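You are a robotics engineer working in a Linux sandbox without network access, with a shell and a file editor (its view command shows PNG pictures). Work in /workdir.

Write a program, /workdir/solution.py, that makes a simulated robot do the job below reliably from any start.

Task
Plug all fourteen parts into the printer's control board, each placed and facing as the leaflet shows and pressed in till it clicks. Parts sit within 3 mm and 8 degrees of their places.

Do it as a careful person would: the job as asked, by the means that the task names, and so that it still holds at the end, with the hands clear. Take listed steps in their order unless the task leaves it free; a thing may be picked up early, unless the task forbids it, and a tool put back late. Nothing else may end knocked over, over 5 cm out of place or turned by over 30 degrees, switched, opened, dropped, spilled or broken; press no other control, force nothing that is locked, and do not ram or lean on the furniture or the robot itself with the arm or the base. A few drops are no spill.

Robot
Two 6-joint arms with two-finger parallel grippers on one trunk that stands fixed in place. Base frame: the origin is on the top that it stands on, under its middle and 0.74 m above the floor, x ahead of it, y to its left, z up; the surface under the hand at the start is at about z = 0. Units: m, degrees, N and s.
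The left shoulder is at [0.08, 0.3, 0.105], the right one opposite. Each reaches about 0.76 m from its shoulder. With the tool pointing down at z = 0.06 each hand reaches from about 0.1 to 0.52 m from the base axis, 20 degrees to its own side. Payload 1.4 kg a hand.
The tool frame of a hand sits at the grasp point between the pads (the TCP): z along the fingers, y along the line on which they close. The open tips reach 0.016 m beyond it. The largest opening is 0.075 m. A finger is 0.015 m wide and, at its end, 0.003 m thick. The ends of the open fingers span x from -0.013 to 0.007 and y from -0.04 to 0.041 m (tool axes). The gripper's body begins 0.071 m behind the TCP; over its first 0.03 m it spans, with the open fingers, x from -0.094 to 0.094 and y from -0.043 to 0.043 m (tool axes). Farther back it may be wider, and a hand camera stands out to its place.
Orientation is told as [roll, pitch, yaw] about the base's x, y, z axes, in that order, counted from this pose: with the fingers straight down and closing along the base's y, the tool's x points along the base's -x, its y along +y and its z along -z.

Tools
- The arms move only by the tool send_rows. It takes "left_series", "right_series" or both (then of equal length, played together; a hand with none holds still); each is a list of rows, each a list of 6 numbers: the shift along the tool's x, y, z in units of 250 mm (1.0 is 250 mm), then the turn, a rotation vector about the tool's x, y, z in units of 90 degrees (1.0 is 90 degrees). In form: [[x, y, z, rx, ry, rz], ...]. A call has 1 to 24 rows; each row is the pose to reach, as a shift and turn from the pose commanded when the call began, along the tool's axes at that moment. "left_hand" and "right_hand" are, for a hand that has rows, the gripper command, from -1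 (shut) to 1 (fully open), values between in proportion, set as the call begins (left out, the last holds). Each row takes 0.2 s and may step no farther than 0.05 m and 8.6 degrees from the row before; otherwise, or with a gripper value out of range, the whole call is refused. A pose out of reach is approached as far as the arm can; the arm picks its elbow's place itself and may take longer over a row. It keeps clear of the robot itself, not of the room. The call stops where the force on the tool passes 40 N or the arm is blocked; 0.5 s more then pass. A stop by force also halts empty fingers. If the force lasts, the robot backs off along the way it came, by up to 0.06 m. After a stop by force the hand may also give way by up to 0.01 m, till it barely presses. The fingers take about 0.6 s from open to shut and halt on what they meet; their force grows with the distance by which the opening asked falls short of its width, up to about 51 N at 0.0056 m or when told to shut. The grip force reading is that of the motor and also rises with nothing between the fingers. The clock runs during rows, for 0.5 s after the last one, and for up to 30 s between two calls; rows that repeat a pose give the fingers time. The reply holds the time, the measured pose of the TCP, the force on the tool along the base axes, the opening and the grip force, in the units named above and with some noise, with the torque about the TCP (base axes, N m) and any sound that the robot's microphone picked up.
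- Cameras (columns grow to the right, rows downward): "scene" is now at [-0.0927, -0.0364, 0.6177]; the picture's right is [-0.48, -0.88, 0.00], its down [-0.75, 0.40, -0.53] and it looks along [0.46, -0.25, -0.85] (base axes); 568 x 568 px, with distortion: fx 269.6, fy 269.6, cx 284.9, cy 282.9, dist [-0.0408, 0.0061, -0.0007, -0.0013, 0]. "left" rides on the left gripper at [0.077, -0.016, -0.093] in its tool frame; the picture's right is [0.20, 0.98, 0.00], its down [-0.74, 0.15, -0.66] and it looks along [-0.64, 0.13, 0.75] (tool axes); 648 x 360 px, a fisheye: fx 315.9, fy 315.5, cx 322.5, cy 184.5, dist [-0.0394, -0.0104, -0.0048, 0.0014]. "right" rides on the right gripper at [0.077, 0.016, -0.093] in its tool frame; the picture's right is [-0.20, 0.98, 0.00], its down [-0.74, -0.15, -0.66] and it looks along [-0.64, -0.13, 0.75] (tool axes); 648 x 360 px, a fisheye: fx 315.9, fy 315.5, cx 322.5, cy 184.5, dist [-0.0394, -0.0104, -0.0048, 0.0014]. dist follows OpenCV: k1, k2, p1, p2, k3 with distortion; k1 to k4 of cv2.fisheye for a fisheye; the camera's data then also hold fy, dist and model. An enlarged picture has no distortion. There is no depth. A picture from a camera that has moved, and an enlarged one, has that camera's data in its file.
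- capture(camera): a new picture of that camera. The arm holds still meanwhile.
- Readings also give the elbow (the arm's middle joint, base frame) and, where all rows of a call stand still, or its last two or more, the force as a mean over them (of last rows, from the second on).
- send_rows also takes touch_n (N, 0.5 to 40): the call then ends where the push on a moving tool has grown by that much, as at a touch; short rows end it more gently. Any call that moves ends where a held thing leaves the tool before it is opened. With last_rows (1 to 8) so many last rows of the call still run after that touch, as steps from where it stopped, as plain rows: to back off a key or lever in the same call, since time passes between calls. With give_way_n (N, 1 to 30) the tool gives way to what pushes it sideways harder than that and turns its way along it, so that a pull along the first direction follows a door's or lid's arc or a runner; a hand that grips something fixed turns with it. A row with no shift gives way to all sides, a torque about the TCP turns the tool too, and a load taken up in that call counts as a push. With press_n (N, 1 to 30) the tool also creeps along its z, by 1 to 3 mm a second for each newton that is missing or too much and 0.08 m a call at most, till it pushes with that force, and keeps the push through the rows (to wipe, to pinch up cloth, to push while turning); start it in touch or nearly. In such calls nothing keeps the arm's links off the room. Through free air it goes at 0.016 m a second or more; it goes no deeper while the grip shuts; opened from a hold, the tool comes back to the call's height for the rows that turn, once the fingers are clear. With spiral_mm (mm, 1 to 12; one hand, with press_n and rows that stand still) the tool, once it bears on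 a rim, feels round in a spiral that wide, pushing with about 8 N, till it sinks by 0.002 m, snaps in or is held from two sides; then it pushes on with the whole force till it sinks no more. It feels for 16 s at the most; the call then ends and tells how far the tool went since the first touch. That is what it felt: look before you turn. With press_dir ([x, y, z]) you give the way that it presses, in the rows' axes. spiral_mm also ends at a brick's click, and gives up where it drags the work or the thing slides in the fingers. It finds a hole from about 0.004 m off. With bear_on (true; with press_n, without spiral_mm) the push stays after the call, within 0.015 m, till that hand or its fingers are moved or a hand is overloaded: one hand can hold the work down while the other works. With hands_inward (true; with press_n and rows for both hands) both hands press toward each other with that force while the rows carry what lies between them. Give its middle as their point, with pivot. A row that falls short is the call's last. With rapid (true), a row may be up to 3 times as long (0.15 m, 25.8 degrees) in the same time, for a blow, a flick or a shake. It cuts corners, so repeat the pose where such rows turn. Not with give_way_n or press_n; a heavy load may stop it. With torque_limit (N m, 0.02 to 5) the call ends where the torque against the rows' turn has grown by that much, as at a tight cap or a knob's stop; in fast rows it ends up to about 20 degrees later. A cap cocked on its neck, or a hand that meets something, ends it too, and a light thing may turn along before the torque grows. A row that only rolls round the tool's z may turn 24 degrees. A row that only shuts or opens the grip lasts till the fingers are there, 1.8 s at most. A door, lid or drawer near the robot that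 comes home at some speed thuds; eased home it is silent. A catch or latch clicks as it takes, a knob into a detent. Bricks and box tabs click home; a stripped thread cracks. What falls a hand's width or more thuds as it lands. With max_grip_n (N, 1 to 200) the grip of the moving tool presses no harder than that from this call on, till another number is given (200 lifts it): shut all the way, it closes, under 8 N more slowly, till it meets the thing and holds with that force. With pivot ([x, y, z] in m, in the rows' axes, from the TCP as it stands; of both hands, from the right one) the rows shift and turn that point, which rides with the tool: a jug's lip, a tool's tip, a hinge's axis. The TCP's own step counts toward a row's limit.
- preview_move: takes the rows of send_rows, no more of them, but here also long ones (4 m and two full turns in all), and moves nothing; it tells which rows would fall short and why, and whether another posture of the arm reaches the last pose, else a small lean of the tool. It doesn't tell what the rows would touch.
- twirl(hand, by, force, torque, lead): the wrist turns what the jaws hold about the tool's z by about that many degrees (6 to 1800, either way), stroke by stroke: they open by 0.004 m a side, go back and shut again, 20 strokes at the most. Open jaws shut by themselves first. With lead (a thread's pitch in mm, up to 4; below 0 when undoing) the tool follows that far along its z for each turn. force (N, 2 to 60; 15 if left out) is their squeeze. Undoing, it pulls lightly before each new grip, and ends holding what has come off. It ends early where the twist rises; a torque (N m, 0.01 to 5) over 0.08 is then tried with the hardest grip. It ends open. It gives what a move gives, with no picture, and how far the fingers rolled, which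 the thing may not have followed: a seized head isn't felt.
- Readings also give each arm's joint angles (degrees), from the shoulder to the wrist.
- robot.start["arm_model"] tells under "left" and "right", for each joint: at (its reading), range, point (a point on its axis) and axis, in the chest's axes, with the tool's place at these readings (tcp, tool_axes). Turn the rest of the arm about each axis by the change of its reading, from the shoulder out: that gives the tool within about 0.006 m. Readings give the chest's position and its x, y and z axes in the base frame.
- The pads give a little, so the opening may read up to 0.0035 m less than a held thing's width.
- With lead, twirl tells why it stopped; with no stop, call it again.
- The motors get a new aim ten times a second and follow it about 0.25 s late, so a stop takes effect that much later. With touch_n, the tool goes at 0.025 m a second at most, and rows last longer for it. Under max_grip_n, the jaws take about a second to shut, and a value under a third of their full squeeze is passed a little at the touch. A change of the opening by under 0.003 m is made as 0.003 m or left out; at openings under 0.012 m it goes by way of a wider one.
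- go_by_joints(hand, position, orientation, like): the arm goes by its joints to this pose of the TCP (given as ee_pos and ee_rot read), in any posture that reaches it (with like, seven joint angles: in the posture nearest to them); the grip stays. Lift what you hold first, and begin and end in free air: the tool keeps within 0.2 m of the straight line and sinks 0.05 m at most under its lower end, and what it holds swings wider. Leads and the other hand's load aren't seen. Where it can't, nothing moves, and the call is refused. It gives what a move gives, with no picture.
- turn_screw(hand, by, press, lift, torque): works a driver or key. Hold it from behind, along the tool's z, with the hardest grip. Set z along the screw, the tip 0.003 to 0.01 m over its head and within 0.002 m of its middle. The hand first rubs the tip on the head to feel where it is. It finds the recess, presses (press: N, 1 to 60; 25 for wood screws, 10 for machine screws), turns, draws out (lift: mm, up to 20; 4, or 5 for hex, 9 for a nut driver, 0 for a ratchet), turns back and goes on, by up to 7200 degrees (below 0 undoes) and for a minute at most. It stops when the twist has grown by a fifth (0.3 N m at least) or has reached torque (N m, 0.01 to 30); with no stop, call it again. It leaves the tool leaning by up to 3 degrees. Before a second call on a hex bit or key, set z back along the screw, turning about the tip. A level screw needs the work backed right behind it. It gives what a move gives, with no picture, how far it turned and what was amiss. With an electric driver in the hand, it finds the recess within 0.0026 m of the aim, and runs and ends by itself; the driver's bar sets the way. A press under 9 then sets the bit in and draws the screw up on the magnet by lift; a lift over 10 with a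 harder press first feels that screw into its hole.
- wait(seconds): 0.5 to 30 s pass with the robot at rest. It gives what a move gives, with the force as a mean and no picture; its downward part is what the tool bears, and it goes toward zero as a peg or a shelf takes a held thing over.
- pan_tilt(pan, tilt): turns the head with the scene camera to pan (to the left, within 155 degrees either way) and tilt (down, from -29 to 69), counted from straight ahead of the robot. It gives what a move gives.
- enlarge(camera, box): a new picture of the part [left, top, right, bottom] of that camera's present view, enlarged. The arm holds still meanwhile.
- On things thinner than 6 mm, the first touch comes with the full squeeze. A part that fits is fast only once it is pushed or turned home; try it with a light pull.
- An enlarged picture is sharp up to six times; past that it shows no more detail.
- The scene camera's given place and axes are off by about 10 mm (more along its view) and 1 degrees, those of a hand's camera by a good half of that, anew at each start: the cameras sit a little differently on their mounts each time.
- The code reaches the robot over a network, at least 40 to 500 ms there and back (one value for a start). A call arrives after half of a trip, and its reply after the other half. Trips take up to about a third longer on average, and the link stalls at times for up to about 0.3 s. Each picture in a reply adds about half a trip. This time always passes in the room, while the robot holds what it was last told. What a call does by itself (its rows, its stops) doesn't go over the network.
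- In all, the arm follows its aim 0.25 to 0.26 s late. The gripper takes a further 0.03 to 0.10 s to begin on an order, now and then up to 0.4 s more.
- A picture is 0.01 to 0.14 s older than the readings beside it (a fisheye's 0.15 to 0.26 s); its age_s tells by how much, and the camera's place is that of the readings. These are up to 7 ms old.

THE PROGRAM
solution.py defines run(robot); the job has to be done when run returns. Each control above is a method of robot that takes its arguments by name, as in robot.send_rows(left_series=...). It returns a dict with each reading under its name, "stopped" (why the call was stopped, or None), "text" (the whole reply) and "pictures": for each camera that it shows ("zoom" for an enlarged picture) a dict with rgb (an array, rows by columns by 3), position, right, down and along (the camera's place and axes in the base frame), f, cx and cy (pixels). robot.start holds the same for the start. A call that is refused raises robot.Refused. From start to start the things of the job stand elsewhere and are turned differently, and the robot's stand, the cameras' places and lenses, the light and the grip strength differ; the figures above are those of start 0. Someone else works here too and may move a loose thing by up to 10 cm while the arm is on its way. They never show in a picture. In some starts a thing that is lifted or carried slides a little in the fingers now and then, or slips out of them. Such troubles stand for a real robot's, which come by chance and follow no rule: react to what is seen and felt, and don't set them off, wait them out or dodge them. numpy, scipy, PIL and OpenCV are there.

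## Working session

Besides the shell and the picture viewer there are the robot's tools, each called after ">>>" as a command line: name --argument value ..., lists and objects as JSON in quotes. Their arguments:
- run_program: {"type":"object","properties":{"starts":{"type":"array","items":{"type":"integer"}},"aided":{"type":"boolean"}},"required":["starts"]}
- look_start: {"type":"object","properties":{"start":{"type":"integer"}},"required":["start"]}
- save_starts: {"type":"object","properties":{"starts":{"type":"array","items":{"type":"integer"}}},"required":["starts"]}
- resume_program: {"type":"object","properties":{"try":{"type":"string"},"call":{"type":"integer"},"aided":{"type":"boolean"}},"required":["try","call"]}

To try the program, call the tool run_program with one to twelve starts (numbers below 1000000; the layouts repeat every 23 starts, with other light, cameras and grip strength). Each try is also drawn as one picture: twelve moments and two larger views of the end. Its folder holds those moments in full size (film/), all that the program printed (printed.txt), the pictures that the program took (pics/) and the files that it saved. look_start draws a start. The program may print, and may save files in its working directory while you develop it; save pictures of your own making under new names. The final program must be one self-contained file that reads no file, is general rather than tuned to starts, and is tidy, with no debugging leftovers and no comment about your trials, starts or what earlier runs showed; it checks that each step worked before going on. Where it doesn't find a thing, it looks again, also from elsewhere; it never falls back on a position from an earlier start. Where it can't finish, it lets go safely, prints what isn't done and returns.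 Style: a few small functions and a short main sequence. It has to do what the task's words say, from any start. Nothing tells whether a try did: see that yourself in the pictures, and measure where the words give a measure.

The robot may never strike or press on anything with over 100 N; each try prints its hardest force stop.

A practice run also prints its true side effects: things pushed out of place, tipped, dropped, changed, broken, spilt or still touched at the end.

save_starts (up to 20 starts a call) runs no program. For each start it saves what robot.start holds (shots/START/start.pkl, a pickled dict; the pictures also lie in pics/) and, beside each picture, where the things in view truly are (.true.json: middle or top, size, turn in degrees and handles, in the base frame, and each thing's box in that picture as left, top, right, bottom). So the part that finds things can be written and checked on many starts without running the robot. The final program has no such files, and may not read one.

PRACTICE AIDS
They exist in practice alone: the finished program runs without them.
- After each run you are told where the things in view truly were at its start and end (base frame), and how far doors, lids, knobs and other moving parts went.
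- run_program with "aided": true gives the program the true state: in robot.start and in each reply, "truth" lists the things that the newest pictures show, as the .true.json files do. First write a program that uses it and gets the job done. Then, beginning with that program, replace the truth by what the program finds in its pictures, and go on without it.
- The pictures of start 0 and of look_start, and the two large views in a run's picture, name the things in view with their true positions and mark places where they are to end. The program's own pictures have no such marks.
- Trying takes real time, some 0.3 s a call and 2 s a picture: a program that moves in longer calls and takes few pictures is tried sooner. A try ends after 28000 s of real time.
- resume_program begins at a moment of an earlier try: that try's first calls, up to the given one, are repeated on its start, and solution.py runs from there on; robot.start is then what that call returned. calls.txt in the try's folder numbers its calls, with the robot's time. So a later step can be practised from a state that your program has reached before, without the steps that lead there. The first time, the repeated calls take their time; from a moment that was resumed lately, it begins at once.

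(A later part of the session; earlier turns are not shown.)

View /tmp/a.png

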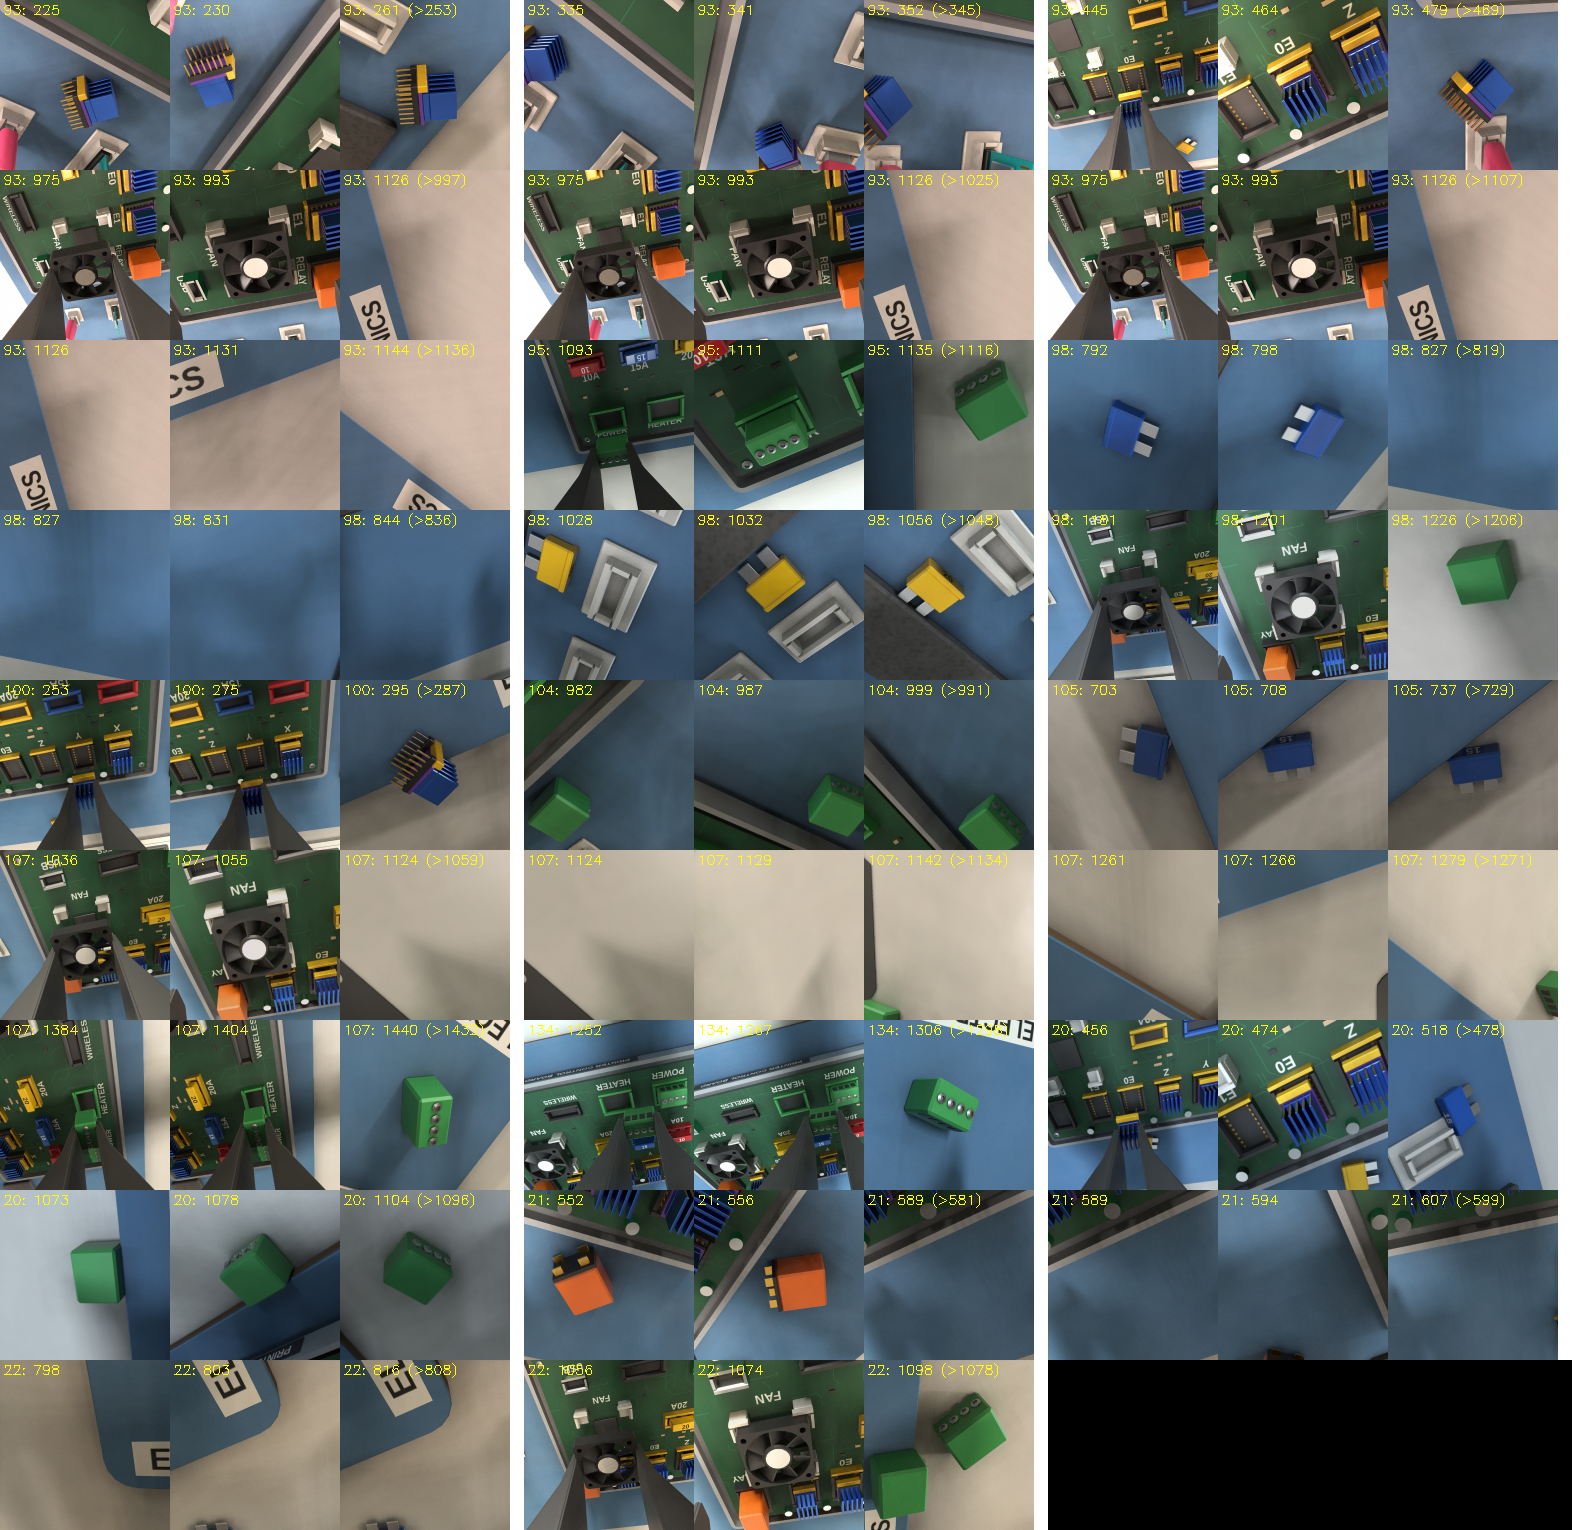

